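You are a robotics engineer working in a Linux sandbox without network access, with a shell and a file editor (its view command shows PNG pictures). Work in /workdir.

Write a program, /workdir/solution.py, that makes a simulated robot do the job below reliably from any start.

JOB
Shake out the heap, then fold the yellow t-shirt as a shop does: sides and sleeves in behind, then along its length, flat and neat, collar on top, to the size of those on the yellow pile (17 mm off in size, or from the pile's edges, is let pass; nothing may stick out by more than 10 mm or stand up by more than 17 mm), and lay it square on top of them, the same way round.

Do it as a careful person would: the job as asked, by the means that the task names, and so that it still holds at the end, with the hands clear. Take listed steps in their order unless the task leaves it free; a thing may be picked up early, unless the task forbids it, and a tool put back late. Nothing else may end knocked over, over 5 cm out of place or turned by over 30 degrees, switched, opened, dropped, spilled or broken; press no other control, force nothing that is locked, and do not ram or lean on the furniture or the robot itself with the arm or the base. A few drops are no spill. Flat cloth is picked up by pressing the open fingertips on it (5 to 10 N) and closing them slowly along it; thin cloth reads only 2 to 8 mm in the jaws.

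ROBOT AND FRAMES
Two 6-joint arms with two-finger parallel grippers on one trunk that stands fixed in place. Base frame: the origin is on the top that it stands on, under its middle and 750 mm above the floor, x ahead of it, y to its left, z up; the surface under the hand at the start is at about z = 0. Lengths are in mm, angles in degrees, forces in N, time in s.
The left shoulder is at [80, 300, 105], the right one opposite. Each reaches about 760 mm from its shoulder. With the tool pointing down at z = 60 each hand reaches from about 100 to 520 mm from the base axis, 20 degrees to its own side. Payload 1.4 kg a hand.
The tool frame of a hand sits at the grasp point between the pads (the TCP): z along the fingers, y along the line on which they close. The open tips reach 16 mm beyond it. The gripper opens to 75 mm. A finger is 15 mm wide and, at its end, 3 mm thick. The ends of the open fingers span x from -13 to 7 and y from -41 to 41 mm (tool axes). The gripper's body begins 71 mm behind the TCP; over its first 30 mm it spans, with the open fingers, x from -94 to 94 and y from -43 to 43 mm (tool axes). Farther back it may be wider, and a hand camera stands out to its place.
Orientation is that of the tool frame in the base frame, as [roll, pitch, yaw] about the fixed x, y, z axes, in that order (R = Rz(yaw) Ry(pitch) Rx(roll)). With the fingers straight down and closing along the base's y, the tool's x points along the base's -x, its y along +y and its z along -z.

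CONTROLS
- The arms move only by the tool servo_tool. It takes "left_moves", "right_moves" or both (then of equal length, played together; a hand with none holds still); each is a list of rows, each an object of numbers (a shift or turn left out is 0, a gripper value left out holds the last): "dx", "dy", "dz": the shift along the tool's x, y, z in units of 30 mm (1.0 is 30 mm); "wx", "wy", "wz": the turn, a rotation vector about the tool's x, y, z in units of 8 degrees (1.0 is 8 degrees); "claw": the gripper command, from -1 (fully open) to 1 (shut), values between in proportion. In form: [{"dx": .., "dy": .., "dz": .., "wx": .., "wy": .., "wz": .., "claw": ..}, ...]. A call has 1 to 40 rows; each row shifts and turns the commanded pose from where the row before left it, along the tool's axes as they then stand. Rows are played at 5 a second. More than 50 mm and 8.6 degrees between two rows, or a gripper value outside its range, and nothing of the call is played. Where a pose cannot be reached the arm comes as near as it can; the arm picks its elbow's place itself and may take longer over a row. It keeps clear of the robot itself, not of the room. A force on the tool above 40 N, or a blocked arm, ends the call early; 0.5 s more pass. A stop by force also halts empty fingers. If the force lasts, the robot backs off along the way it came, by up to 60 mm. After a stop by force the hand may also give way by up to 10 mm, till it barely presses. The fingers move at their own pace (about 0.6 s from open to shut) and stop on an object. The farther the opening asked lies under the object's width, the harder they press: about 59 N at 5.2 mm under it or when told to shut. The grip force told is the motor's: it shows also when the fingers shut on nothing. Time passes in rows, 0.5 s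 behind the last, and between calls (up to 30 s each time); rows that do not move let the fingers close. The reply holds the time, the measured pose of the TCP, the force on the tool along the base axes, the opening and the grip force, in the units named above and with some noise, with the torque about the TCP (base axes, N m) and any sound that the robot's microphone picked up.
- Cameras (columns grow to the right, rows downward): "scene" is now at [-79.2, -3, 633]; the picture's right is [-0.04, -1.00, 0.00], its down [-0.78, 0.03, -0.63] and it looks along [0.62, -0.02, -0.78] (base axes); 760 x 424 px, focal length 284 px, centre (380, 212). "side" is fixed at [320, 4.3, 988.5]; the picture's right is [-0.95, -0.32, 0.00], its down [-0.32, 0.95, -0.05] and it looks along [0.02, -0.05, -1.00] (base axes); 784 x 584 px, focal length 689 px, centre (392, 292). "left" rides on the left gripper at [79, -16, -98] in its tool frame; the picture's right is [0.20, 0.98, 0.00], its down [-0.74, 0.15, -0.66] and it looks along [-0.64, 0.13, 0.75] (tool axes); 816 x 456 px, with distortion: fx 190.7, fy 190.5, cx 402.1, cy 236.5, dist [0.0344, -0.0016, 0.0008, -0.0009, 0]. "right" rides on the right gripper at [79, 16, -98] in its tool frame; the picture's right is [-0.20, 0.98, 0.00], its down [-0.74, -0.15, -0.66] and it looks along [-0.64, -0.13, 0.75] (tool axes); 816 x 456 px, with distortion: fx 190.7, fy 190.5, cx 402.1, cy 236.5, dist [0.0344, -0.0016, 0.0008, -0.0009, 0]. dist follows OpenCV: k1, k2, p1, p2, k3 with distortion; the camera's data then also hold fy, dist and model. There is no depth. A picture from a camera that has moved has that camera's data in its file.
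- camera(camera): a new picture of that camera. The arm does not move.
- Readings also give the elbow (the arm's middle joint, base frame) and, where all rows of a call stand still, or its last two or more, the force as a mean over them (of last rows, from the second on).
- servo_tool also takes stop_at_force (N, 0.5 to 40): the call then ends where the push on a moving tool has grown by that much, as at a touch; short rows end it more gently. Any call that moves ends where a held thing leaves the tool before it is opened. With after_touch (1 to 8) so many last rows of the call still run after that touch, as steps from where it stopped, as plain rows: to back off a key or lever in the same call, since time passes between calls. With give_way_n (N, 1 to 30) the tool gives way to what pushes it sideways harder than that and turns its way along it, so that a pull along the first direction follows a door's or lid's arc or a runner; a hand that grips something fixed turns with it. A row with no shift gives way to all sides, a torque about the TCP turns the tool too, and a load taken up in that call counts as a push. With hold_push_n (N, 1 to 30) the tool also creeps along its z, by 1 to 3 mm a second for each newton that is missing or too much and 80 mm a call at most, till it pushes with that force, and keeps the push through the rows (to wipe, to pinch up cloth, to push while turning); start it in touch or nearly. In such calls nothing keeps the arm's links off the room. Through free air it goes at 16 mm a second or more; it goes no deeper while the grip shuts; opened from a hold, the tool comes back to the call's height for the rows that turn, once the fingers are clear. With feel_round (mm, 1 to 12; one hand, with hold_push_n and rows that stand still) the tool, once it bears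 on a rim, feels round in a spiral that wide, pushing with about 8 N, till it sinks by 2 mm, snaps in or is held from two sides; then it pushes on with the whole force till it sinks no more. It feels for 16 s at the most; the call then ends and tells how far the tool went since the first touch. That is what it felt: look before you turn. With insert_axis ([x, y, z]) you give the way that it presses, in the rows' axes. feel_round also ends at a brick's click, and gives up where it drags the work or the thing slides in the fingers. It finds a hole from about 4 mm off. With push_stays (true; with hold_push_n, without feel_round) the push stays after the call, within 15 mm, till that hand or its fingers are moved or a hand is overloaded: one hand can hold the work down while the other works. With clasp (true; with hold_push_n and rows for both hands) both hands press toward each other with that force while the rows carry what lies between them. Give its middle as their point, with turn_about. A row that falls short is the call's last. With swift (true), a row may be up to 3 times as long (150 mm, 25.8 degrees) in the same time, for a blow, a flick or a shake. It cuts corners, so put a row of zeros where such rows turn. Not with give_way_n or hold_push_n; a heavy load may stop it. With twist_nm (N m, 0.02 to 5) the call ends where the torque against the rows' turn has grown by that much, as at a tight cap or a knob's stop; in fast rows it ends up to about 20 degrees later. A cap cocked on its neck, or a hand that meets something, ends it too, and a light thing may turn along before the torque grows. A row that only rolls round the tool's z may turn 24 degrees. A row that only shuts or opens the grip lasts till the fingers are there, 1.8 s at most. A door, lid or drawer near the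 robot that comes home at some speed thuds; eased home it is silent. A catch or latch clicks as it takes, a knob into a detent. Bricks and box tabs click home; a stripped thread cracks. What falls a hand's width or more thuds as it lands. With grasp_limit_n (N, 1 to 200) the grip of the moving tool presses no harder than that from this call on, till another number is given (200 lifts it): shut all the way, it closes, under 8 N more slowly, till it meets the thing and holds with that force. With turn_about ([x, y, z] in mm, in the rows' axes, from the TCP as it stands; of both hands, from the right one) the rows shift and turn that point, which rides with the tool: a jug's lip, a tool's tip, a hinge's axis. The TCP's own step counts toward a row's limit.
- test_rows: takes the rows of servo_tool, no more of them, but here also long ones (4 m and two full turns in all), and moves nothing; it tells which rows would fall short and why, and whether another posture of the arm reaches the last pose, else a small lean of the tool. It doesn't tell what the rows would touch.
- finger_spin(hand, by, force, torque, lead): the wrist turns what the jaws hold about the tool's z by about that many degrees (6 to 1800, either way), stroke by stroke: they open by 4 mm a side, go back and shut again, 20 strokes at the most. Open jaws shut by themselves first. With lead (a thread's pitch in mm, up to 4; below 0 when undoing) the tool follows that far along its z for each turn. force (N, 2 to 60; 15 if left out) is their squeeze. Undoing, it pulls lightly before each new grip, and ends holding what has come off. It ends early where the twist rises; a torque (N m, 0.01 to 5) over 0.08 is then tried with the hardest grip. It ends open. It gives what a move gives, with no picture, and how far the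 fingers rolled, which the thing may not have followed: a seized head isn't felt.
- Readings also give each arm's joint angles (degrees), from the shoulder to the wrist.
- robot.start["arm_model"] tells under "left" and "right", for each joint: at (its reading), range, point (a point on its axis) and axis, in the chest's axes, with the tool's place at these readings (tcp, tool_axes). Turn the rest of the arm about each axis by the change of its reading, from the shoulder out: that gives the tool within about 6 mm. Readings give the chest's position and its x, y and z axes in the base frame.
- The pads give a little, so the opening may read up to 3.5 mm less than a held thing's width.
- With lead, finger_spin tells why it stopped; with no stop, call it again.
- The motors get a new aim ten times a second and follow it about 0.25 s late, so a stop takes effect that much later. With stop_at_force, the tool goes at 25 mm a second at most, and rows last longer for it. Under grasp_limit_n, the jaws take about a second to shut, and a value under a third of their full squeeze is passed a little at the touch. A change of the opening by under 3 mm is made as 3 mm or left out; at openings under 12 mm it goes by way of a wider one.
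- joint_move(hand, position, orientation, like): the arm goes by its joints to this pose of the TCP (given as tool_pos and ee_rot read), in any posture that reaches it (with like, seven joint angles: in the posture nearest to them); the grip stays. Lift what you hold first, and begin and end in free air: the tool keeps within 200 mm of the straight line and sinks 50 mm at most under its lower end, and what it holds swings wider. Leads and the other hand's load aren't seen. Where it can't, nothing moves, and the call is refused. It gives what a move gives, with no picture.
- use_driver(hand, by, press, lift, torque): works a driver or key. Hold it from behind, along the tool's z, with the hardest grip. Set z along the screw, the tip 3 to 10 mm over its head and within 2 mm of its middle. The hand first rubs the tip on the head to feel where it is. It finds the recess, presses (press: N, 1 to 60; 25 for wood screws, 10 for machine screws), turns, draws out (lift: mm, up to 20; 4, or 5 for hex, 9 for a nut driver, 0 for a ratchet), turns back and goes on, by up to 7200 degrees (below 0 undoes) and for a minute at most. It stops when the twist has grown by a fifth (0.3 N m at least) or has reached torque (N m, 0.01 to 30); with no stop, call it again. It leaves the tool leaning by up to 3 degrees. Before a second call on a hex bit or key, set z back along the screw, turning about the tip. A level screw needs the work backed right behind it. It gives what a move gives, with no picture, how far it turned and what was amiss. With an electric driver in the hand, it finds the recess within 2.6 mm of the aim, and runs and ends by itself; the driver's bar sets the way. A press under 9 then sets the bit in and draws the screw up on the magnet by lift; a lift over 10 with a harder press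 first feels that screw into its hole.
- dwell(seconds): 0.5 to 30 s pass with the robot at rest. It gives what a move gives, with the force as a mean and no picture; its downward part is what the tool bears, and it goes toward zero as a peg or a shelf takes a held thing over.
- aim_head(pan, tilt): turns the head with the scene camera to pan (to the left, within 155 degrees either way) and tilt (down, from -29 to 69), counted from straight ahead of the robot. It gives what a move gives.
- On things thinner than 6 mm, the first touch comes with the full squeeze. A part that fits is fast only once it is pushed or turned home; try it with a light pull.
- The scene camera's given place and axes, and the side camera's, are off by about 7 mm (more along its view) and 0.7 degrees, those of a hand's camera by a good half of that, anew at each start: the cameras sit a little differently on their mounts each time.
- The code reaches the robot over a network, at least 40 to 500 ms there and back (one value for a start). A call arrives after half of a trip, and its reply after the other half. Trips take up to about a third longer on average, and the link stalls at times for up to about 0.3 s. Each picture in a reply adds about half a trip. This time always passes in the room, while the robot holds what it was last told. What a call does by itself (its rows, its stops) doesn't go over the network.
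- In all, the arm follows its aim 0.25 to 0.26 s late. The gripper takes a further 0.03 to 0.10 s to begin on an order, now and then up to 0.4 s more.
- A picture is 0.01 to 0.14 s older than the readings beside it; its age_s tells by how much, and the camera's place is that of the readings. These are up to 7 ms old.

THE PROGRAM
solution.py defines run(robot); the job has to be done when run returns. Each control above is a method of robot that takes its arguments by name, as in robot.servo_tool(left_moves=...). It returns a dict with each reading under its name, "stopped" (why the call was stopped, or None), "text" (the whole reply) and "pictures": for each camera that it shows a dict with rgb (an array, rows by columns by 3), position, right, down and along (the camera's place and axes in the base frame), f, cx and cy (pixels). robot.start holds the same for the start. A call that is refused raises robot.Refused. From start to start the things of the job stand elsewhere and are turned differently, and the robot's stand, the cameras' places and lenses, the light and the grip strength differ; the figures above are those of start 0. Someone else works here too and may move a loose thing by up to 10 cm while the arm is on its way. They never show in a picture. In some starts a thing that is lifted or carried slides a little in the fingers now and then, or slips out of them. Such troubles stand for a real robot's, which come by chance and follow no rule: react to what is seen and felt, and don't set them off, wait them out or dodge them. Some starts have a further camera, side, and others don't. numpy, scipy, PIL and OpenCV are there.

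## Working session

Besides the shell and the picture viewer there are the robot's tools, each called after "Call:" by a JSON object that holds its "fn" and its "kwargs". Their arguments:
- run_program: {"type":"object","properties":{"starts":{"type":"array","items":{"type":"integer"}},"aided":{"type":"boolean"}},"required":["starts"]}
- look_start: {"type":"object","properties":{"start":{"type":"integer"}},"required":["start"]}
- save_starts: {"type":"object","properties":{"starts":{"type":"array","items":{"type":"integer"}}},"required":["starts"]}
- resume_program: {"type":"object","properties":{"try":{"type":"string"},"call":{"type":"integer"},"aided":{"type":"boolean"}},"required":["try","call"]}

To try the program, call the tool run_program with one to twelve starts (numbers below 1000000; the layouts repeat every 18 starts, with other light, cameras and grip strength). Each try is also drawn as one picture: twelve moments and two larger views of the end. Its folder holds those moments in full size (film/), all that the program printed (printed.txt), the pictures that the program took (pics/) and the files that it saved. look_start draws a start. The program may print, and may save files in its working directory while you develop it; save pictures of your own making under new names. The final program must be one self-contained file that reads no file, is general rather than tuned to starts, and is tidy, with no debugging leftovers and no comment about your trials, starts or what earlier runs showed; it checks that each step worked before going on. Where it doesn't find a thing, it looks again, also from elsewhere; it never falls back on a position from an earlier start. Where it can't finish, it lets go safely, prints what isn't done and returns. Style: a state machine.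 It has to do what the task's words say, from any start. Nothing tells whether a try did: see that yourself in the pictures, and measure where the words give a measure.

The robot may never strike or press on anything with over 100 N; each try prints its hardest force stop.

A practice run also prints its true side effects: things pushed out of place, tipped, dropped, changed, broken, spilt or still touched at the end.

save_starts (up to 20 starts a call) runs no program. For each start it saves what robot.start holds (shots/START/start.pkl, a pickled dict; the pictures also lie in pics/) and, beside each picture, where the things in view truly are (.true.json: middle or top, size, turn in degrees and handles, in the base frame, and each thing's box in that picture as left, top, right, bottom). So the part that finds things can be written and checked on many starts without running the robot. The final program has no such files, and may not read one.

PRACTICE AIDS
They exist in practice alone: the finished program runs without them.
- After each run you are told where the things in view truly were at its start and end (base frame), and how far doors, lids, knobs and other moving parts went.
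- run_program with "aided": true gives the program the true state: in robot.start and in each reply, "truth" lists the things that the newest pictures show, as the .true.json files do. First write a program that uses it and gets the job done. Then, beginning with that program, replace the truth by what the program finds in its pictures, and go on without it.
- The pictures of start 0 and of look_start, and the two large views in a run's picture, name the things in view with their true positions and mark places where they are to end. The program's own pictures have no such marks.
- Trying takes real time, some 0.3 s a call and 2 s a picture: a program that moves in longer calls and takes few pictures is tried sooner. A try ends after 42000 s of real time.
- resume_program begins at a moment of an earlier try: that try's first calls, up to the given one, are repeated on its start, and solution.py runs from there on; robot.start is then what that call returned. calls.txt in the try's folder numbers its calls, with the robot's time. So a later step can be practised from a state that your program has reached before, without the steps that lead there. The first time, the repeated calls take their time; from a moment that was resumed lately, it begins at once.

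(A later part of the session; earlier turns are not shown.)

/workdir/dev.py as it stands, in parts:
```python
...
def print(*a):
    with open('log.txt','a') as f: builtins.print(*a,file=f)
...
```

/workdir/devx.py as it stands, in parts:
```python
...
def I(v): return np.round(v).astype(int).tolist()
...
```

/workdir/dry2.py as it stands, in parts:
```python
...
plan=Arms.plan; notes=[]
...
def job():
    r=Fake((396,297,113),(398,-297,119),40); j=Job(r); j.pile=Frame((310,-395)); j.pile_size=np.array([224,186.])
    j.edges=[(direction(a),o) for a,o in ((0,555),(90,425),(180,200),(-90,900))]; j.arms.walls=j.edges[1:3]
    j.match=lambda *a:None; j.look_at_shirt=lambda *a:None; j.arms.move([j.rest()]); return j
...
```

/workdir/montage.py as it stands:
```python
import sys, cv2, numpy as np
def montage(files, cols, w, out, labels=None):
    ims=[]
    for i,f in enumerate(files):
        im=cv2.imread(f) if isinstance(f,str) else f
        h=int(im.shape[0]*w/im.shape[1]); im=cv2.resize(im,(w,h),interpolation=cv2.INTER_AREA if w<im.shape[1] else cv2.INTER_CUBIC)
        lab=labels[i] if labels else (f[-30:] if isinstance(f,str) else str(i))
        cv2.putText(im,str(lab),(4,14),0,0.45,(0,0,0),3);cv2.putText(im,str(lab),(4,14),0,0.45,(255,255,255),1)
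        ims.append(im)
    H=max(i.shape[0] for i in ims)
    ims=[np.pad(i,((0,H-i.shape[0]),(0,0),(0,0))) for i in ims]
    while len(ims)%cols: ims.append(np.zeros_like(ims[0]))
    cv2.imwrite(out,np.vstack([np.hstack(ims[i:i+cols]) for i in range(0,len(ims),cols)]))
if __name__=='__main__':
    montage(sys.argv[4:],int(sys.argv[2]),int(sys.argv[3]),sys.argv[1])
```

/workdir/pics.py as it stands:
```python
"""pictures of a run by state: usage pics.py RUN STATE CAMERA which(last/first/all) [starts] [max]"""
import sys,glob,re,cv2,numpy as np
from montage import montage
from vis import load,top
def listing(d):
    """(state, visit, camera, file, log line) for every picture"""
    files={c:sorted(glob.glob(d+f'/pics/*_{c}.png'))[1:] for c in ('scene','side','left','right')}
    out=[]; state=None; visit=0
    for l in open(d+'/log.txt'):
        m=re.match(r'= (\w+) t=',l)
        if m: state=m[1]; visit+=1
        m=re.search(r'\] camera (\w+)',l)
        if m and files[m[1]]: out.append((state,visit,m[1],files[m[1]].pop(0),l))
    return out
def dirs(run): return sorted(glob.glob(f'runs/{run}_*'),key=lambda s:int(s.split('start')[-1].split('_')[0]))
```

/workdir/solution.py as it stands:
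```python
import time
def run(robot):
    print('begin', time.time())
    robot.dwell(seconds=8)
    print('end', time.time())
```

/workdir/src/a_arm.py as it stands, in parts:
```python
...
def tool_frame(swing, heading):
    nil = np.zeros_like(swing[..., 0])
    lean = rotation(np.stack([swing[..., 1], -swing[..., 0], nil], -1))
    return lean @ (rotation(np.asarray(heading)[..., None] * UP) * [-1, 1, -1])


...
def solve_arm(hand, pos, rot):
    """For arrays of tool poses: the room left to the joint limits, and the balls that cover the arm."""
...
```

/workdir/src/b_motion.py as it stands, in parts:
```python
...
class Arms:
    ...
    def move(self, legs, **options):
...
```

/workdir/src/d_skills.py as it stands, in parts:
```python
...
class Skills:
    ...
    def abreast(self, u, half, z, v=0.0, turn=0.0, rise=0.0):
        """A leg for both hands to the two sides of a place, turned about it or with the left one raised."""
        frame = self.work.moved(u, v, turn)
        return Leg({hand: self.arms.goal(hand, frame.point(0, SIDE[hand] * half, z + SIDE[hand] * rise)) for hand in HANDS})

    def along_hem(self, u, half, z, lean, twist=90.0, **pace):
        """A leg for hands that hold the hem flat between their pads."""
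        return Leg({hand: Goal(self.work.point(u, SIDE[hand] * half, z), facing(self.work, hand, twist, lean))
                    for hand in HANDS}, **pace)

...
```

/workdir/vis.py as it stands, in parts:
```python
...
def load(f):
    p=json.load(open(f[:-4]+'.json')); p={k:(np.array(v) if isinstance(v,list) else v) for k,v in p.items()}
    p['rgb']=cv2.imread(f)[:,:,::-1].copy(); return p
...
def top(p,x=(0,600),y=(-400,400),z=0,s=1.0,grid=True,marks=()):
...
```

Call:
{"fn": "resume_program", "kwargs": {"try": "046_start127", "call": 2}}

```text
start 127: the program ran to its end; ended at 12 s after 1 calls; force stops 0; side effects: none; picture: runs/048_start127/film.png
truly, at the start (base frame, mm): yellow t-shirt middle [381.0, -38.0, 33.0], its own corners (two of the hem, then the upper outer ends) [[398.0, -19.0, 1.0], [385.0, -70.0, 2.0], [409.0, -125.0, 1.0], [335.0, 14.0, 1.0]], the middle of its top edge [381.0, -64.0, 69.0], 18% lying open; folded yellow t-shirt middle [323.0, -430.0, 35.0], turned 84.0 degrees; folded yellow t-shirt middle [323.0, -419.0, 14.0], turned 82.0 degrees; stock tray middle [323.0, -427.0, 11.0], turned 83.0 degrees
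truly, at the end (base frame, mm): yellow t-shirt middle [381.0, -38.0, 33.0], its own corners (two of the hem, then the upper outer ends) [[398.0, -19.0, 1.0], [385.0, -70.0, 2.0], [409.0, -125.0, 1.0], [335.0, 14.0, 1.0]], the middle of its top edge [381.0, -64.0, 69.0], 18% lying open; folded yellow t-shirt middle [323.0, -430.0, 35.0], turned 84.0 degrees; folded yellow t-shirt middle [323.0, -419.0, 14.0], turned 82.0 degrees; stock tray middle [323.0, -427.0, 11.0], turned 83.0 degrees
begin 1798839426.1538334
end 1798839431.3964677
```

```bash
cd /workdir; grep "open\|^=" runs/035_start26/log.txt | cut -c1-140 | awk '{print $NF}' | tr '\n' ' '; cat > t2.py <<'E'
from pics import *
ims=[];lab=[]
for st,box in (('check_spread',((330,570),(-250,250))),('fold_length',((330,570),(-125,125))),('fold_length',((90,330),(-125,125)))):
  for d in dirs('046'):
    L=listing(d); es=[e for e in L if e[0]==st and e[2]=='side']
    if not es or '136' in d: continue
    ims.append(top(load(es[0][3]),*box,10,0.6)); lab.append(d[-3:]+st)
montage([np.clip(i*1.3,0,255).astype(np.uint8) for i in ims[4:]],4,400,'v/b.png',lab[4:])
montage([np.clip(i*1.3,0,255).astype(np.uint8) for i in ims[:4]],2,800,'v/c.png',lab[:4])
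cv2.imwrite('v/a.png',np.vstack([cv2.imread('v/c.png'),cv2.imread('v/b.png')]))
E
python t2.py
```

```text
86.0 85.0 84.0 83.0 83.0 82.0 82.0 82.0 82.0 82.0 
```

View /workdir/v/a.png

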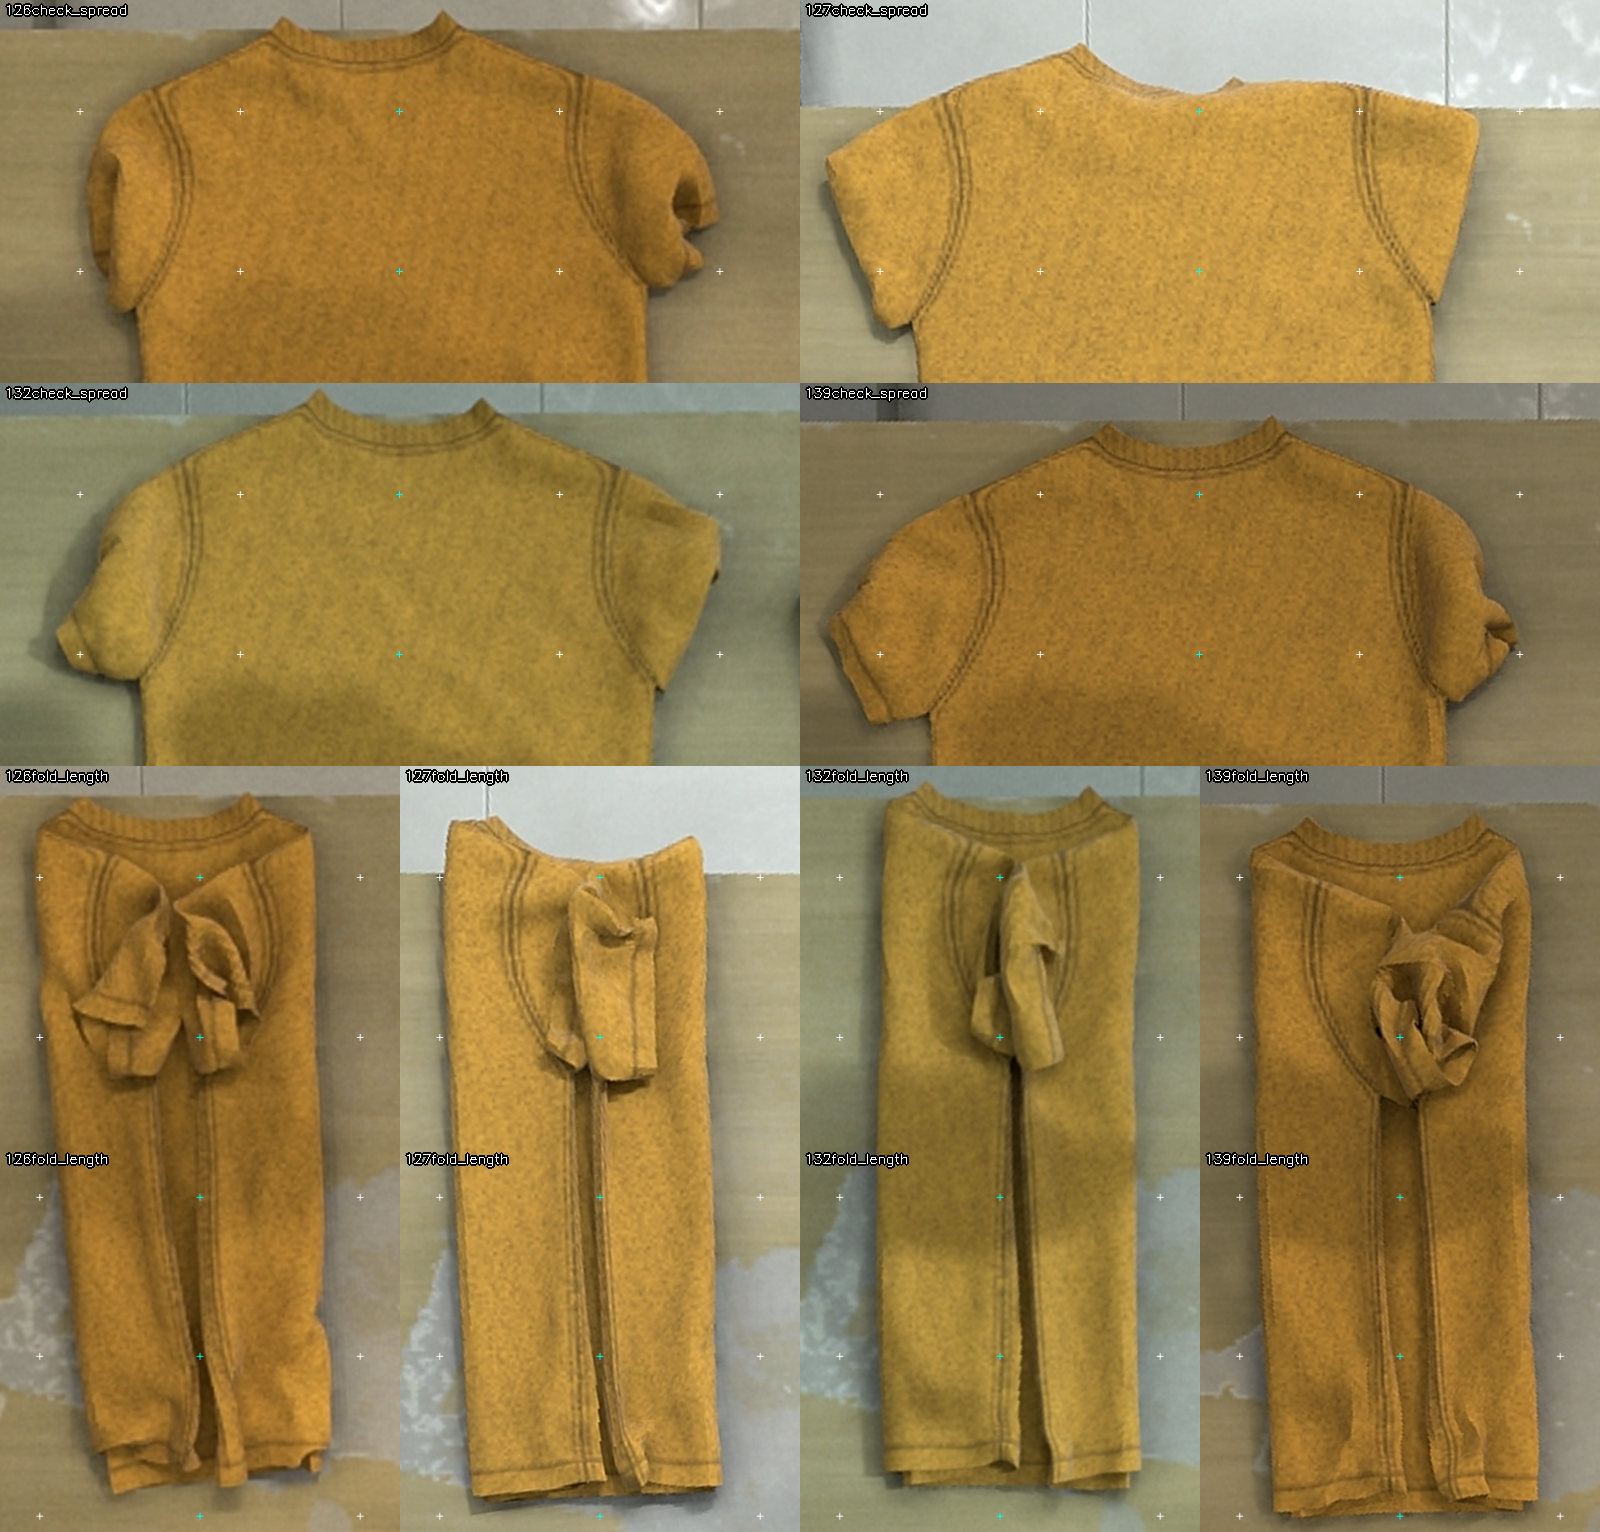

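```bash
cd /workdir; for r in 037 039 041; do echo "--- $r"; sed -n '/= stack/,/= check_stack/p' runs/${r}_start26/log.txt | cut -c1-200| grep -v "aim_head\|camera left\|camera right\|camera scene" | tail -14; done; sed -n '/def stack/,/def check_stack/p' /tmp/src_bak_041/e_job.py
```

```text
--- 037
    match right [343, -314] offset [-6, 6]
 #38 [160s t=194.4]    | l15 [333,320,228] e[3,0,-2] a[30,2,4] F[-2,0,-4] g44.8/0 | r15 [326,-317,231] e[-4,3,1] a[30,-2,-4] F[-1,0,-2] g46.7/0
 #41 [164s t=199.5]    | l14 [493,102,70] e[4,-1,4] a[-3,-23,-90] F[5,-1,2] g44.8/0 | r14 [477,-55,73] e[-2,0,7] a[-3,24,90] F[4,1,2] g46.7/0
    match left [489, 86] offset [2, 21]
    match right [484, -62] offset [5, -2]
 #44 [227s t=207.1]    | l7 [495,103,20] e[5,-4,14] a[-7,-21,-90] F[1,0,5] g2.9/56 | r7 [485,-62,21] e[-4,2,15] a[-7,21,90] F[-2,-1,4] g4.2/11
    grip 69.99999999999999
 #45 [229s t=] camera side  [[470,-43,9],[439,99,17],[428,-5,9],[444,53,21]] n[514,19,15] open 0.3 top 42.0
 #49 [281s t=212.9]    | l22 [522,-134,308] e[0,1,-2] a[68,-34,-86] F[-2,3,-1] g2.6/56 | r22 [523,-292,312] e[-5,0,2] a[41,25,102] F[0,0,-2] g4.2/11
 #50 [283s t=] camera side  [[372,-92,32],[480,-36,20],[509,-207,207],[468,-256,211]] n[550,-211,304] open 0.27 top 332.0
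 #52 [318s t=217.0]    | l15 [327,-151,81] e[5,-1,-1] a[27,-19,-86] F[3,-7,2] g2.6/56 | r15 [328,-307,85] e[1,1,3] a[18,23,102] F[2,0,1] g4.2/10
 #53 [320s t=] camera side  [[356,-103,43],[479,-38,21],[396,-212,57],[389,-256,46]] n[351,-221,90] open 0.33 top 98.0
 #57 [341s t=222.9]    | l23 [272,321,400] e[2,1,0] a[57,5,5] F[0,-2,4] g25.6/0 | r23 [267,-318,403] e[-3,2,3] a[57,-5,-5] F[0,0,-1] g26.2/0
= check_stack t=222.9 #57
--- 039
 #31 [138s t=174.3]    | l1 [273,318,401] e[3,-2,1] a[57,5,5] F[0,0,0] g26.6/0 | r1 [264,-320,402] e[-6,0,2] a[57,-5,-5] F[0,0,-1] g16.0/0
 #34 [140s t=179.1]    | l14 [427,-147,102] e[0,-2,1] a[13,-35,-86] F[-7,8,-3] g42.6/0 | r14 [445,-295,105] e[-3,4,4] a[-1,22,94] F[-4,1,-2] g42.2/0
    match left [444, -149] offset [-9, 6]
    match right [455, -306] offset [-4, 10]
 #37 [143s t=182.8]    | l14 [333,320,232] e[3,0,2] a[30,2,4] F[-3,0,-2] g42.6/0 | r14 [328,-319,232] e[-2,1,2] a[30,-2,-4] F[2,0,2] g42.2/0
 #40 [146s t=188.0]    | l14 [345,91,65] e[4,-1,3] a[5,-22,-88] F[1,0,1] g42.6/0 | r14 [348,-62,66] e[-4,0,4] a[3,22,92] F[-1,0,1] g42.2/0
    match left [351, 86] offset [-10, 10]
    match right [356, -72] offset [-4, 5]
 #43 [160s t=190.3]    | l7 [348,92,21] e[8,-4,16] a[5,-22,-88] F[-1,0,10] g42.6/0 | r7 [354,-62,21] e[2,5,17] a[3,22,92] F[-1,0,7] g41.9/0
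 #44 [269s t=201.7]    | l4 [353,91,24] e[21,-10,19] a[5,-22,-88] F[0,1,6] g6.4/35 | r4 [362,-62,24] e[11,10,20] a[3,22,92] F[-1,0,6] g6.4/23
    bundle [np.float64(200.73837209302326)] 75.36918604651163
= TROUBLE Trouble no clear way for the arm | line ['move']
= STOP
= END t=201.7 real 269
--- 041
 #36 [107s t=176.5]    | l15 [331,319,230] e[1,-1,0] a[30,2,4] F[-3,-2,-3] g54.7/0 | r15 [326,-319,232] e[-4,1,2] a[30,-2,-4] F[-1,0,0] g53.8/0
 #39 [110s t=181.7]    | l14 [458,92,67] e[3,1,1] a[-9,-24,-91] F[-8,2,-3] g54.7/0 | r14 [443,-61,74] e[-4,2,8] a[-8,25,89] F[-6,-4,-1] g53.8/0
    match left [461, 85] offset [-4, 6]
    match right [459, -65] offset [-3, 8]
 #42 [124s t=184.3]    | l8 [460,89,23] e[3,-2,23] a[-13,-22,-91] F[0,1,10] g54.4/0 | r8 [452,-55,23] e[-3,2,23] a[-13,22,89] F[4,1,9] g53.4/0
 #43 [196s t=191.0]    | l3 [455,88,22] e[2,-5,20] a[-13,-22,-91] F[3,-1,7] g4.8/56 | r3 [451,-54,26] e[-9,4,24] a[-13,22,89] F[-2,0,5] g7.7/13
    grip 69.9
 #44 [198s t=] camera side  [[452,-17,28],[454,25,7],[398,4,12],[403,51,15]] n[467,22,8] open 0.25 top 36.0
 #48 [254s t=196.4]    | l20 [478,-146,290] e[-1,0,-5] a[60,-36,-87] F[-5,7,-4] g4.5/56 | r20 [478,-276,296] e[-7,2,0] a[71,32,101] F[-1,0,-1] g6.7/8
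 #49 [255s t=] camera side  [[475,-237,299],[492,-210,283],[508,-234,223],[502,-182,218]] n[499,-205,302] open 0.1 top 317.0
 #51 [300s t=200.6]    | l16 [290,-157,81] e[4,-1,1] a[36,-24,-87] F[1,-3,1] g4.5/56 | r16 [290,-289,86] e[-1,0,6] a[38,29,109] F[2,-1,2] g6.7/8
 #52 [302s t=] camera side  [[284,-249,80],[306,-219,67],[379,-234,63],[375,-184,55]] n[312,-212,84] open 0.24 top 96.0
 #56 [338s t=208.4]    | l29 [273,321,401] e[3,1,1] a[57,5,5] F[0,-2,-4] g21.8/0 | r29 [264,-321,405] e[-6,-1,5] a[57,-5,-5] F[0,-2,3] g21.8/0
= check_stack t=208.4 #56
    def stack(self):
        """Lifts the shirt by its shoulders and hem together, sets its fold on the pile's, and lays it over, face up."""
        arms = self.arms
        scene, pile = self.find_pile()
        half, inward = self.pile_size[1] / 2 - 18, 22.0

        def spot(hand, frame, u, z, forward):
            xy, att = frame.place([u, SIDE[hand] * half]), facing(frame, hand, 90, forward, inward)
            return Spot(xy, arms.leaned_clear(hand, at(xy + self.offset[hand], z), att, radial(hand, xy)), 54.0)

        def holding(frame, offsets, u, z, forward, pace):
            return Leg({hand: Goal(at(frame.place([u, SIDE[hand] * half]) + offsets[hand], z),
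                                   facing(frame, hand, 90, forward, inward + forward / 8)) for hand in HANDS}, pace=pace)

        hover = PILE_TOP + 55
        self.sight({hand: spot(hand, pile.frame, -pile.length / 2 + 45, hover, 20) for hand in HANDS}, scene, hover, (14.0, PILE_TOP - 6))
        offsets = dict(self.offset)
        arms.move([Leg(self.shifted(HANDS, 70 * UP)), self.rest()])
        self.offset = dict(self.far_offset)

        def shoulders(scene):
            self.shirt = Folded(scene, self.shirt, (4.0, 16.0)).frame
            frame = self.shirt.moved(0, 0, 180)
            shape = lying(scene, frame, (-170, 170), (-150, 150), (5.0, 12.0))
            return {hand: spot(hand, frame, shape.edge(0, 1, SIDE[hand] * (half - 4) - 9, SIDE[hand] * (half - 4) + 9)[0] - 16, TIP, -13)
                    for hand in HANDS}

        spots = self.take(shoulders, hover=66.0, heights=(5.0, 12.0))
        frame = self.shirt.moved(0, 0, 180)
        grip = np.mean([frame.local(spot.xy)[0] for spot in spots.values()]) - 10
        log('    grip', grip)
        self.peek(True)
        arms.move([holding(frame, self.offset, grip + 5, 60, -5, 25), holding(frame, self.offset, grip - 40, 170, 15, 35),
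                   holding(frame, self.offset, grip - 70, 295, 40, 35), holding(pile.frame, offsets, 115, 295, 48, 30)])
        self.peek()
        self.check_grip(HANDS)
        arms.move([holding(pile.frame, offsets, *step) for step in
                   ((120, 245, 42, 25), (20, 175, 32, 30), (-grip + 35, 115, 32, 30), (-grip - 8, 80, 35, 15))])
        self.check_grip(HANDS)
        self.peek(True)
        arms.move(self.smooth_off(pile.frame.heading + 180) + [self.rest(high=True)])
        return self.check_stack

    def check_stack(self):
```

```bash
cd /workdir; cat > t2.py <<'E'
from pics import *
ims=[];lab=[]
for r in ('037','041'):
    d=dirs(r)[0]; L=listing(d)
    es=[e for e in L if e[0] in('stack','check_stack','check_folded')][-12:]
    for e in es:
        p=load(e[3]); 
        im=p['rgb'][:,:,::-1]
        if e[2]=='side': im=top(p,(150,620),(-430,200),40,1.3,grid=False)
        elif e[2]=='scene': im=im[60:330,200:560]
        else: im=im[:400,140:670]
        ims.append(np.clip(im*1.3,0,255).astype(np.uint8)); lab.append(r+e[0]+e[3][-14:-4])
montage(ims,6,260,'v/a.png',lab)
E
python t2.py
```

```text
(no output)
```

View /workdir/v/a.png

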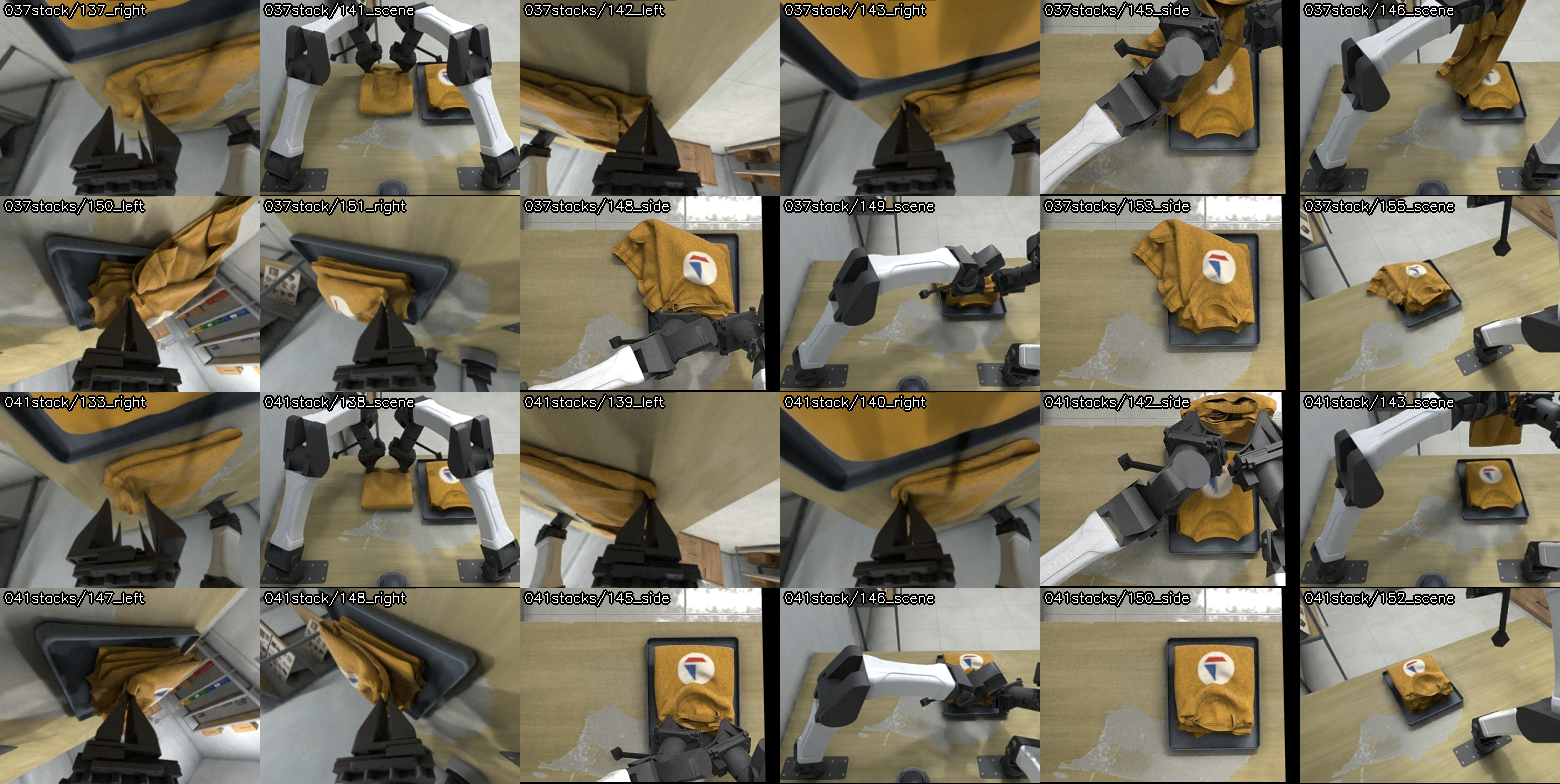

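```bash
cd /workdir; cat > t2.py <<'E'
from pics import *
ims=[];lab=[]
for d in dirs('046')+dirs('030'):
    L=listing(d); 
    sp=[e[1] for e in L if e[0]=='check_spread']
    if not sp: continue
    es=[e for e in L if e[0]=='take_hem' and e[2]=='scene' and e[1]<sp[0]]
    im=load(es[-1][3])['rgb'][0:230,230:530,::-1]; ims.append(np.clip(im*1.4,0,255).astype(np.uint8)); lab.append(d[-12:])
    es=[e for e in L if e[0]=='check_spread' and e[2]=='side']
    ims.append(np.clip(1.3*top(load(es[0][3]),(200,620),(-275,275),5,1.2),0,255).astype(np.uint8)); lab.append('')
montage(ims,4,400,'v/a.png',lab)
E
python t2.py;  sed -n '/= spread/,/= check_spread/p' runs/046_start139/log.txt | cut -c1-200; sed -n '/= take_hem/,/= check_spread/p' runs/030_start26/log.txt | cut -c1-200
```

```text
= spread t=102.2 #60
 #61 [1201s t=110.8]    | l35 [330,320,230] e[0,0,0] a[21,2,4] F[-3,-1,-5] g23.5/0 | r35 [330,-321,229] e[0,-1,-1] a[26,-2,-4] F[-2,2,-5] g24.4/0
= check_spread t=110.8 #61
= take_hem t=0 #0
 #1 [1s t=71.3] aim_head  
 #2 [1s t=] camera scene  [[440,-130,2],[412,169,15],[173,232,12],[221,-216,1]] n[308,25,6] open 0.65 top 34.0
 #3 [3s t=74.9]    | l14 [423,149,51] e[2,0,3] a[0,0,-85] F[2,0,2] g33.9/0 | r14 [450,-125,51] e[3,0,3] a[0,0,95] F[-2,0,1] g34.2/0
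 #4 [4s t=] camera left 
    match left [421, 149] offset [-12, 9]
 #5 [4s t=] camera right 
    match right [446, -125] offset [-6, 4]
 #6 [24s t=78.9]    | l6 [410,158,16] e[1,-1,15] a[0,0,-85] F[0,-1,7] g2.2/56 | r6 [442,-122,18] e[1,-1,17] a[0,0,95] F[-2,-1,5] g1.6/56
 #7 [45s t=82.4]    | l14 [419,141,489] e[-1,-1,-1] a[82,0,-90] F[-1,0,-1] g1.9/57 | r14 [418,-141,488] e[-2,1,-2] a[82,0,90] F[-2,-1,-4] g1.6/56
 #8 [53s t=83.9]    | l4 [421,137,490] e[1,-5,0] a[82,0,-90] F[0,0,0] g1.9/56 | r4 [414,-136,491] e[-6,5,1] a[82,0,90] F[0,-1,-2] g1.6/56
 #9 [57s t=85.2] aim_head  
 #10 [58s t=] camera scene  [[426,-139,494],[424,143,488],[462,175,146],[455,-150,130]] n[436,16,60] open 0.15 top 494.0
=   hang area 98k print 6300 at [3, 213] depths [399, 408, 405, 393, 405, 393] half 142
= spread t=85.2 #10
 #11 [87s t=93.4]    | l35 [330,319,231] e[0,-1,1] a[25,2,4] F[2,0,3] g24.0/0 | r35 [331,-320,231] e[1,0,1] a[30,-2,-4] F[-3,-1,-4] g23.4/0
= check_spread t=93.4 #11
```

View /workdir/v/a.png

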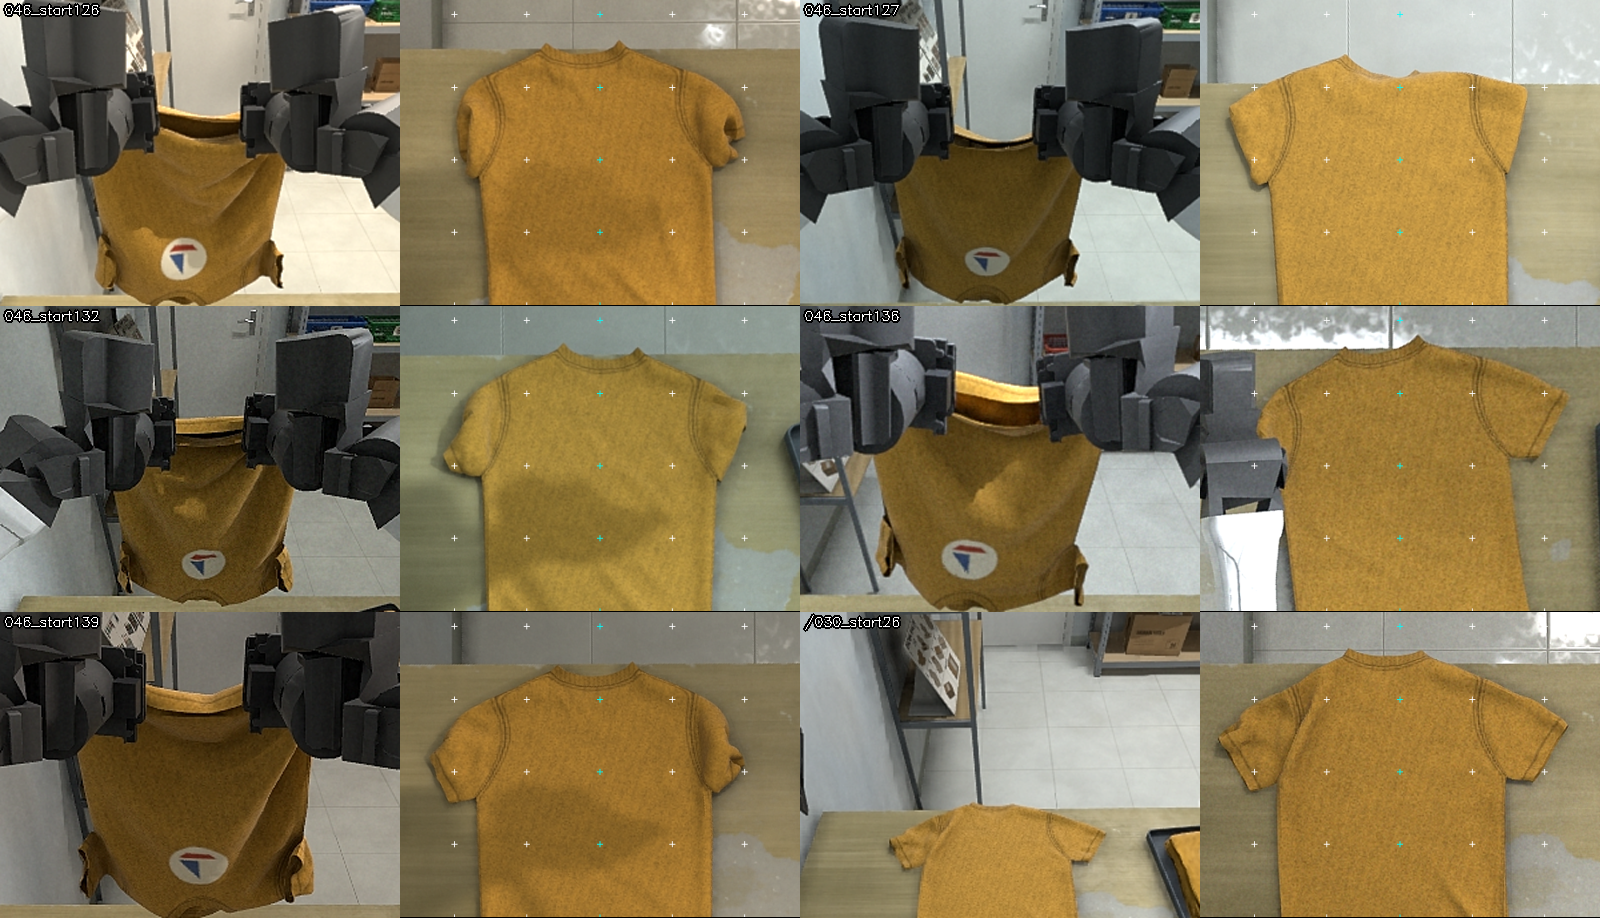

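```bash
cd /workdir; for s in 129 138; do grep -A7 "^= turn_over" runs/046_start$s/log.txt | cut -c1-330; done; grep -B6 -A3 "TROUBLE" runs/046_start129/log.txt | tail -12 | cut -c1-330; cat dry2.py | head -60; cat fake.py | head -50
```

```text
= turn_over t=142.5 #88
 #89 [2022s t=147.8]    | l40 [481,113,186] e[151,-207,-44] a[26,2,4] F[4,-1,3] g2.2/55 | r40 [224,106,212] e[-106,426,-18] a[26,-2,-4] F[2,-1,0] g2.8/54
   >> right hand out of reach,approached as far as the arm can: row 20 (row 20: the arm would meet the other arm; short by 17.0 mm and 4.0 degrees)
= TROUBLE Trouble a move ended short of its goal | line ['move', 'play']
 #90 [2043s t=149.3]    | l4 [470,2,139] e[2,-2,-1] a[22,-16,-36] F[-8,4,-4] g2.0/54 | r4 [210,-3,140] e[-2,0,0] a[9,18,63] F[2,4,1] g2.8/54
 #91 [2060s t=150.8]    | l1 [479,-4,143] e[11,-7,3] a[22,-16,-36] F[1,0,0] g45.2/0 | r1 [203,-2,138] e[-9,1,-2] a[9,18,63] F[1,1,1] g45.2/0
 #92 [2062s t=153.2]    | l9 [341,315,224] e[11,-5,-6] a[26,2,4] F[-1,-1,-2] g45.2/0 | r9 [331,-315,224] e[1,5,-6] a[26,-2,-4] F[-2,2,-3] g45.2/0
= park_tray t=153.2 #92
= turn_over t=272.6 #154
 #155 [3411s t=278.0]    | l40 [479,114,190] e[149,-206,-40] a[26,2,4] F[1,-1,4] g2.5/50 | r40 [227,104,212] e[-103,424,-18] a[26,-2,-4] F[1,-3,-2] g2.5/36
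   >> right hand out of reach,approached as far as the arm can: row 20 (row 20: the arm would meet the other arm; short by 17.0 mm and 4.0 degrees)
= TROUBLE Trouble a move ended short of its goal | line ['move', 'play']
 #156 [3421s t=279.5]    | l4 [469,2,138] e[3,-2,-2] a[20,-15,-36] F[-9,6,-3] g2.5/50 | r4 [211,-3,137] e[-3,2,-3] a[9,18,62] F[5,4,2] g2.5/36
 #157 [3428s t=280.9]    | l1 [483,-2,143] e[17,-7,3] a[20,-15,-36] F[-7,4,-4] g45.0/0 | r1 [200,-2,136] e[-14,3,-4] a[9,18,62] F[1,1,0] g44.6/0
 #158 [3432s t=283.4]    | l9 [342,317,218] e[12,-3,-12] a[26,2,4] F[3,0,2] g45.0/0 | r9 [334,-314,219] e[4,6,-11] a[26,-2,-4] F[-4,0,-2] g44.6/0
= park_tray t=283.4 #158
 #92 [2062s t=153.2]    | l9 [341,315,224] e[11,-5,-6] a[26,2,4] F[-1,-1,-2] g45.2/0 | r9 [331,-315,224] e[1,5,-6] a[26,-2,-4] F[-2,2,-3] g45.2/0
--
 #129 [2751s t=] camera left 
    match left [332, -52] offset [4, 2]
 #130 [2768s t=225.3]    | l6 [321,-45,18] e[-15,6,17] a[4,-2,-26] F[0,-1,14] g42.2/0
 #131 [2827s t=232.5]    | l5 [328,-40,18] e[-24,17,20] a[4,-2,-26] F[0,1,14] g3.2/16
= stretch t=232.5 #131
 #132 [2863s t=236.2]    | l15 [419,112,469] e[19,-18,-21] a[72,-36,-27] F[2,-1,5] g3.0/14 | r15 [402,-122,482] e[2,8,-8] a[72,36,27] F[3,1,5] g2.2/54
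= TROUBLE Trouble a move ended short of its goal | line ['move', 'play']
 #133 [2886s t=238.6]    | l9 [357,117,146] e[9,0,6] a[8,-5,-32] F[3,-3,3] g3.0/14 | r9 [342,-113,140] e[10,4,0] a[8,6,34] F[3,2,1] g2.2/54
 #134 [2895s t=239.6]    | l1 [356,117,146] e[8,0,6] a[8,-5,-32] F[-1,0,0] g44.8/0 | r1 [340,-113,138] e[9,4,-2] a[8,6,34] F[1,0,0] g45.4/0
 #135 [2908s t=241.4]    | l6 [334,320,230] e[4,0,0] a[26,2,4] F[2,-1,3] g44.8/0 | r6 [337,-318,225] e[7,2,-5] a[26,-2,-4] F[2,0,2] g45.4/0
import sys,os; sys.path.insert(0,'/workdir')
from fake import Fake
os.makedirs('/tmp/f_start0',exist_ok=True); os.chdir('/tmp/f_start0'); open('log.txt','w')
exec(open('/workdir/devx.py').read())
plan=Arms.plan; notes=[]
def plan2(s,legs,start=None):
    out=plan(s,legs,start)
    if out[2]>0.45:
        o=f'STRAIN {out[2]:.2f}'
        for h,t in out[0].items():
            fr=tool_frame(t[:,3:5],t[:,5]); sl,B=solve_arm(h,t[:,:3],fr); st=s.strain(h,t[:,:3],fr); k=st.argmax()
            if st[k]>0.4: o+=f' [{h} {k}/{len(t)} {I(t[k,:6])} slack {sl[k]:.0f} body {body_gap(h,B)[k]:.0f}]'
        notes.append(o)
    return out
Arms.plan=plan2
class D:
    def __init__(s,**k): s.__dict__.update(k)
    def tip(s,*a): return s.t
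    def extent(s,a): return s.t[1],0
def job():
    r=Fake((396,297,113),(398,-297,119),40); j=Job(r); j.pile=Frame((310,-395)); j.pile_size=np.array([224,186.])
    j.edges=[(direction(a),o) for a,o in ((0,555),(90,425),(180,200),(-90,900))]; j.arms.walls=j.edges[1:3]
    j.match=lambda *a:None; j.look_at_shirt=lambda *a:None; j.arms.move([j.rest()]); return j
def show(name,j,f):
    t=j.arms.reading['t']
    try: f()
    except Trouble as e: notes.append('TROUBLE '+str(e))
    print(name,f"{j.arms.reading['t']-t:.1f}s",*notes); notes.clear()
def tip_take(j,dx=0,dy=0):
    def take(f):
        h=OTHER[j.holder]; side=SIDE[j.holder]
        j.pinch(j.spots(j.work,{h:(282+dx,side*(14+dy),side*51)},42.),None)
    return take
if __name__=='__main__':
  for L in (200,260,320,420,520):
    for v in (0,):
        j=job(); j.holder='left'; j.holds_end=True; j.arms.move([Leg({'left':Goal(np.array([300,50,30.]),attitude(-40),0.)},free=True)])
        j.look_at_hanging=lambda h:D(t=(v,550-L)); j.take=tip_take(j,20,30); show(f'hang {L} {v}',j,j.hang)
        if L>220:
            j.tauten=lambda *a:j.arms.move([j.abreast(400,230,490)]) or 230; show('  stretch',j,j.stretch); show('  trade',j,j.trade); show('  stretch',j,j.stretch)
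  for half,tilt,dep in ((240,0,215),(225,4,260),(150,0,420),(165,30,390),(165,-30,330),(220,0,340),(220,20,400),(190,-24,300)):
    j=job(); j.arms.move([j.abreast(400,half,490)]); j.half_span=half; j.drape=D(tilt=tilt); j.look_at_hanging=lambda h:D(tilt=0,middle=-2*tilt,depth=dep)
    show(f'lay {half} {tilt} {dep}',j,j.lay_lower_edge)
  j=job(); j.arms.gap=dict(left=0.,right=0.); j.arms.move([j.along_hem(420,146,490,82)]); j.half_span=146; show('turn',j,j.turn_over)
  for fr in (Frame((303,-30),78),Frame((285,-30),90),Frame((303,-30),65),Frame((285,0),0),Frame((285,30),20),Frame((115,0),0)):
    j=job(); sp=j.spots(fr,{h:(0,SIDE[h]*142,-90*SIDE[h]) for h in HANDS},34.)
    j.take=lambda f:j.pinch(sp,None); j.half_span=142; j.look_at_hanging=lambda h:D(depths=lambda:[0])
    show(f'take {I(fr.origin)} {fr.heading} {[I(s.att) for s in sp.values()]}',j,j.take_hem)
    j.holder='left'; j.look_at_hanging=lambda h:D(t=(0,100)); j.take=tip_take(j); show('  trade',j,j.trade)
"""dry run of solution.py: kinematics only"""
import sys,numpy as np
from scipy.spatial.transform import Rotation as R_
class Fake:
    class Refused(Exception): pass
    def __init__(s,l=(232,203,85),r=(230,-202,85),gap=4,truth=None):
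        s.p={'left':np.array(l,float),'right':np.array(r,float)}; s.R={h:R_.from_euler('xyz',[180,0,180],degrees=True).as_matrix() for h in s.p}; s.g={h:gap for h in s.p}; s.t=0; s.truth=truth; s.start=s.rd()
    def rd(s):
        d=dict(t=round(s.t,1),stopped=None,text='',pictures={},truth=s.truth)
        for h in s.p: d.update({h+'_tool_pos':s.p[h].tolist(),h+'_ee_rot':R_.from_matrix(s.R[h]).as_euler('xyz',degrees=True).tolist(),h+'_finger_gap':round(s.g[h],1),h+'_grip_force':0,h+'_wrist_force':[0,0,0]})
        return d
    def servo_tool(s,**k):
        for h in s.p:
            for row in k.get(h+'_moves',[]):
                d=np.array([row[x] for x in('dx','dy','dz')])*30; w=np.array([row[x] for x in('wx','wy','wz')])*8
                m=3 if k.get('swift') else 1
                assert np.linalg.norm(d)<=50*m and np.linalg.norm(w)<=8.6*m,(d,w)
                s.p[h]=s.p[h]+s.R[h]@d; s.R[h]=s.R[h]@R_.from_rotvec(w,degrees=True).as_matrix(); s.g[h]=max(4,(1-row['claw'])*37.5)
        s.t+=0.5+0.2*max(len(k.get(h+'_moves',[])) for h in s.p); return s.rd()
    def __getattr__(s,n): return lambda **k: s.rd()
if __name__=='__main__':
    import os; os.makedirs('/tmp/f_start0',exist_ok=True); os.chdir('/tmp/f_start0'); open('log.txt','w')
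    ns={}; exec(open('/workdir/solution.py').read(),ns)
    try: ns['run'](Fake(*eval(sys.argv[1]) if len(sys.argv)>1 else ()))
    finally: print(open('log.txt').read())
```

```bash
cd /workdir; sed -n '/= fold_side t=190/,/TROUBLE/p' runs/046_start136/log.txt | cut -c1-170 | head -12;  sed -n '/= fold_length/,/TROUBLE/p' runs/046_start139/log.txt | cut -c1-170 | head -12; cat > t3.py <<'E'
exec(open('/workdir/dry2.py').read().split("if __name__")[0])
def gaps(j,legs):
    tr,ends,w=plan(j.arms,legs); B={h:solve_arm(h,t[:,:3],tool_frame(t[:,3:5],t[:,5])) for h,t in tr.items()}
    for k in range(0,ends[-1]+1,3):
        a,b=B['left'][1][k],B['right'][1][k]; d=np.linalg.norm(a[:,None]-b[None],axis=-1)-BALL_RADII[:,None]-BALL_RADII
        print(k,I(tr['left'][k,:6]),I(tr['right'][k,:6]),'gap',round(d.min()),np.unravel_index(d.argmin(),d.shape),'slack',I([B[h][0][k] for h in HANDS]))
j=job(); j.arms.gap=dict(left=0.,right=0.); j.arms.move([j.along_hem(420,143,490,82)]); j.half_span=143
gaps(j,[j.abreast(u,143,z,v,t) for u,v,z,t in ((380, 30, 450, -45), (370, 90, 380, -80), (350, 110, 190, -90), (305, -20, 40, -102))])
E
python t3.py
```

```text
= fold_side t=190.2 #90
 #91 [2515s t=] camera scene  [[144,-163,2],[113,137,9],[402,200,2],[492,-211,8]] n[547,41,2] open 0.96 top 32.0
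 #92 [2520s t=196.0]    | l14 [421,217,52] e[1,0,4] a[10,1,8] F[1,1,1] g30.6/0 | r14 [122,160,48] e[2,0,0] a[-5,1,-12] F[-3,-8,-1] g29.6/0
 #93 [2521s t=] camera left 
    match left [413, 220] offset [6, -6]
 #94 [2522s t=] camera right 
    match right [126, 150] offset [-14, 21]
=   retry no clear way for the arm
 #95 [2528s t=201.8]    | l15 [332,320,229] e[2,0,-1] a[26,2,4] F[2,0,2] g30.6/0 | r15 [331,-319,229] e[1,1,-1] a[26,-2,-4] F[-1,0,-1] g29.6/0
 #96 [2529s t=] camera scene  [[144,-163,2],[113,137,9],[402,200,2],[492,-211,8]] n[547,41,2] open 0.96 top 32.0
 #97 [2534s t=206.6]    | l14 [414,219,50] e[2,-1,2] a[10,1,8] F[-1,0,1] g30.6/0 | r14 [126,150,48] e[0,0,0] a[0,0,-12] F[-2,-5,-1] g29.6/0
 #98 [2536s t=] camera left 
= fold_length t=148.2 #80
 #81 [1860s t=] camera side  [[113,-35,20],[118,7,10],[419,10,16],[401,-17,23]] n[528,5,2] open 0.49 top 48.0
 #82 [1860s t=] camera scene  [[113,-35,20],[118,7,10],[419,10,16],[401,-17,23]] n[528,5,2] open 0.49 top 48.0
 #83 [1866s t=152.8]    | l17 [102,55,49] e[-1,-1,1] a[3,-26,-93] F[0,-3,2] g33.6/0 | r17 [123,-80,48] e[2,-2,0] a[1,26,99] F[-2,-4,-2] g33.9/0
 #84 [1867s t=] camera left 
    match left [104, 74] offset [3, -24]
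 #85 [1868s t=] camera right 
    match right [111, -66] offset [6, 3]
=   retry no clear way for the arm
 #86 [1877s t=157.5]    | l17 [329,319,230] e[-1,-1,0] a[21,2,4] F[-3,-1,-3] g29.6/0 | r17 [330,-321,230] e[0,-1,0] a[26,-2,-4] F[-3,1,-4] g29.9/0
 #87 [1878s t=] camera scene  [[113,-35,20],[118,7,10],[419,10,16],[401,-17,23]] n[528,5,2] open 0.49 top 48.0
 #88 [1881s t=161.8]    | l16 [103,73,50] e[-1,-1,2] a[2,-21,-93] F[1,-2,1] g32.8/0 | r16 [111,-68,48] e[0,-1,0] a[2,31,99] F[0,-1,-2] g32.8/0
0 [420, 143, 490, 82, 0, -90] [420, -143, 490, 82, 0, 90] gap 92 (np.int64(4), np.int64(4)) slack [27, 27]
3 [435, 140, 480, 79, -7, -73] [385, -125, 480, 74, 13, 79] gap 82 (np.int64(4), np.int64(4)) slack [19, 16]
6 [451, 137, 470, 76, -14, -56] [349, -107, 470, 66, 26, 68] gap 119 (np.int64(4), np.int64(4)) slack [13, 12]
9 [466, 134, 460, 73, -21, -39] [314, -89, 460, 58, 39, 57] gap 164 (np.int64(8), np.int64(4)) slack [10, 15]
12 [481, 131, 450, 70, -28, -22] [279, -71, 450, 50, 52, 46] gap 197 (np.int64(2), np.int64(0)) slack [9, 25]
15 [489, 127, 432, 67, -27, -22] [266, -37, 432, 44, 52, 51] gap 175 (np.int64(10), np.int64(4)) slack [10, 23]
18 [496, 123, 415, 65, -26, -22] [254, -3, 415, 37, 52, 56] gap 147 (np.int64(10), np.int64(4)) slack [11, 21]
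21 [503, 119, 398, 63, -26, -22] [242, 31, 398, 31, 52, 60] gap 127 (np.int64(10), np.int64(4)) slack [11, 18]
24 [511, 115, 380, 60, -25, -22] [229, 65, 380, 24, 52, 65] gap 98 (np.int64(10), np.int64(3)) slack [11, 16]
27 [507, 114, 342, 53, -22, -23] [225, 74, 342, 21, 46, 66] gap 84 (np.int64(12), np.int64(4)) slack [12, 16]
30 [504, 113, 304, 46, -19, -23] [220, 83, 304, 17, 39, 67] gap 58 (np.int64(12), np.int64(4)) slack [12, 16]
33 [500, 112, 266, 39, -17, -23] [216, 92, 266, 14, 32, 68] gap 33 (np.int64(13), np.int64(4)) slack [12, 15]
36 [497, 111, 228, 32, -14, -23] [211, 101, 228, 13, 34, 71] gap 21 (np.int64(13), np.int64(4)) slack [12, 28]
39 [493, 110, 190, 26, -11, -24] [207, 110, 190, 10, 29, 78] gap 22 (np.int64(13), np.int64(4)) slack [11, 27]
42 [485, 82, 164, 23, -11, -27] [200, 92, 164, 10, 28, 70] gap 23 (np.int64(13), np.int64(9)) slack [13, 34]
45 [476, 54, 137, 21, -11, -30] [192, 75, 137, 11, 30, 71] gap 30 (np.int64(13), np.int64(9)) slack [14, 44]
48 [468, 25, 111, 19, -11, -34] [185, 57, 111, 10, 28, 71] gap 26 (np.int64(13), np.int64(9)) slack [14, 48]
51 [459, -3, 84, 17, -12, -37] [177, 39, 84, 9, 26, 71] gap 24 (np.int64(13), np.int64(9)) slack [13, 52]
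54 [451, -31, 58, 14, -12, -40] [170, 22, 58, 9, 25, 71] gap 22 (np.int64(13), np.int64(9)) slack [10, 56]
```

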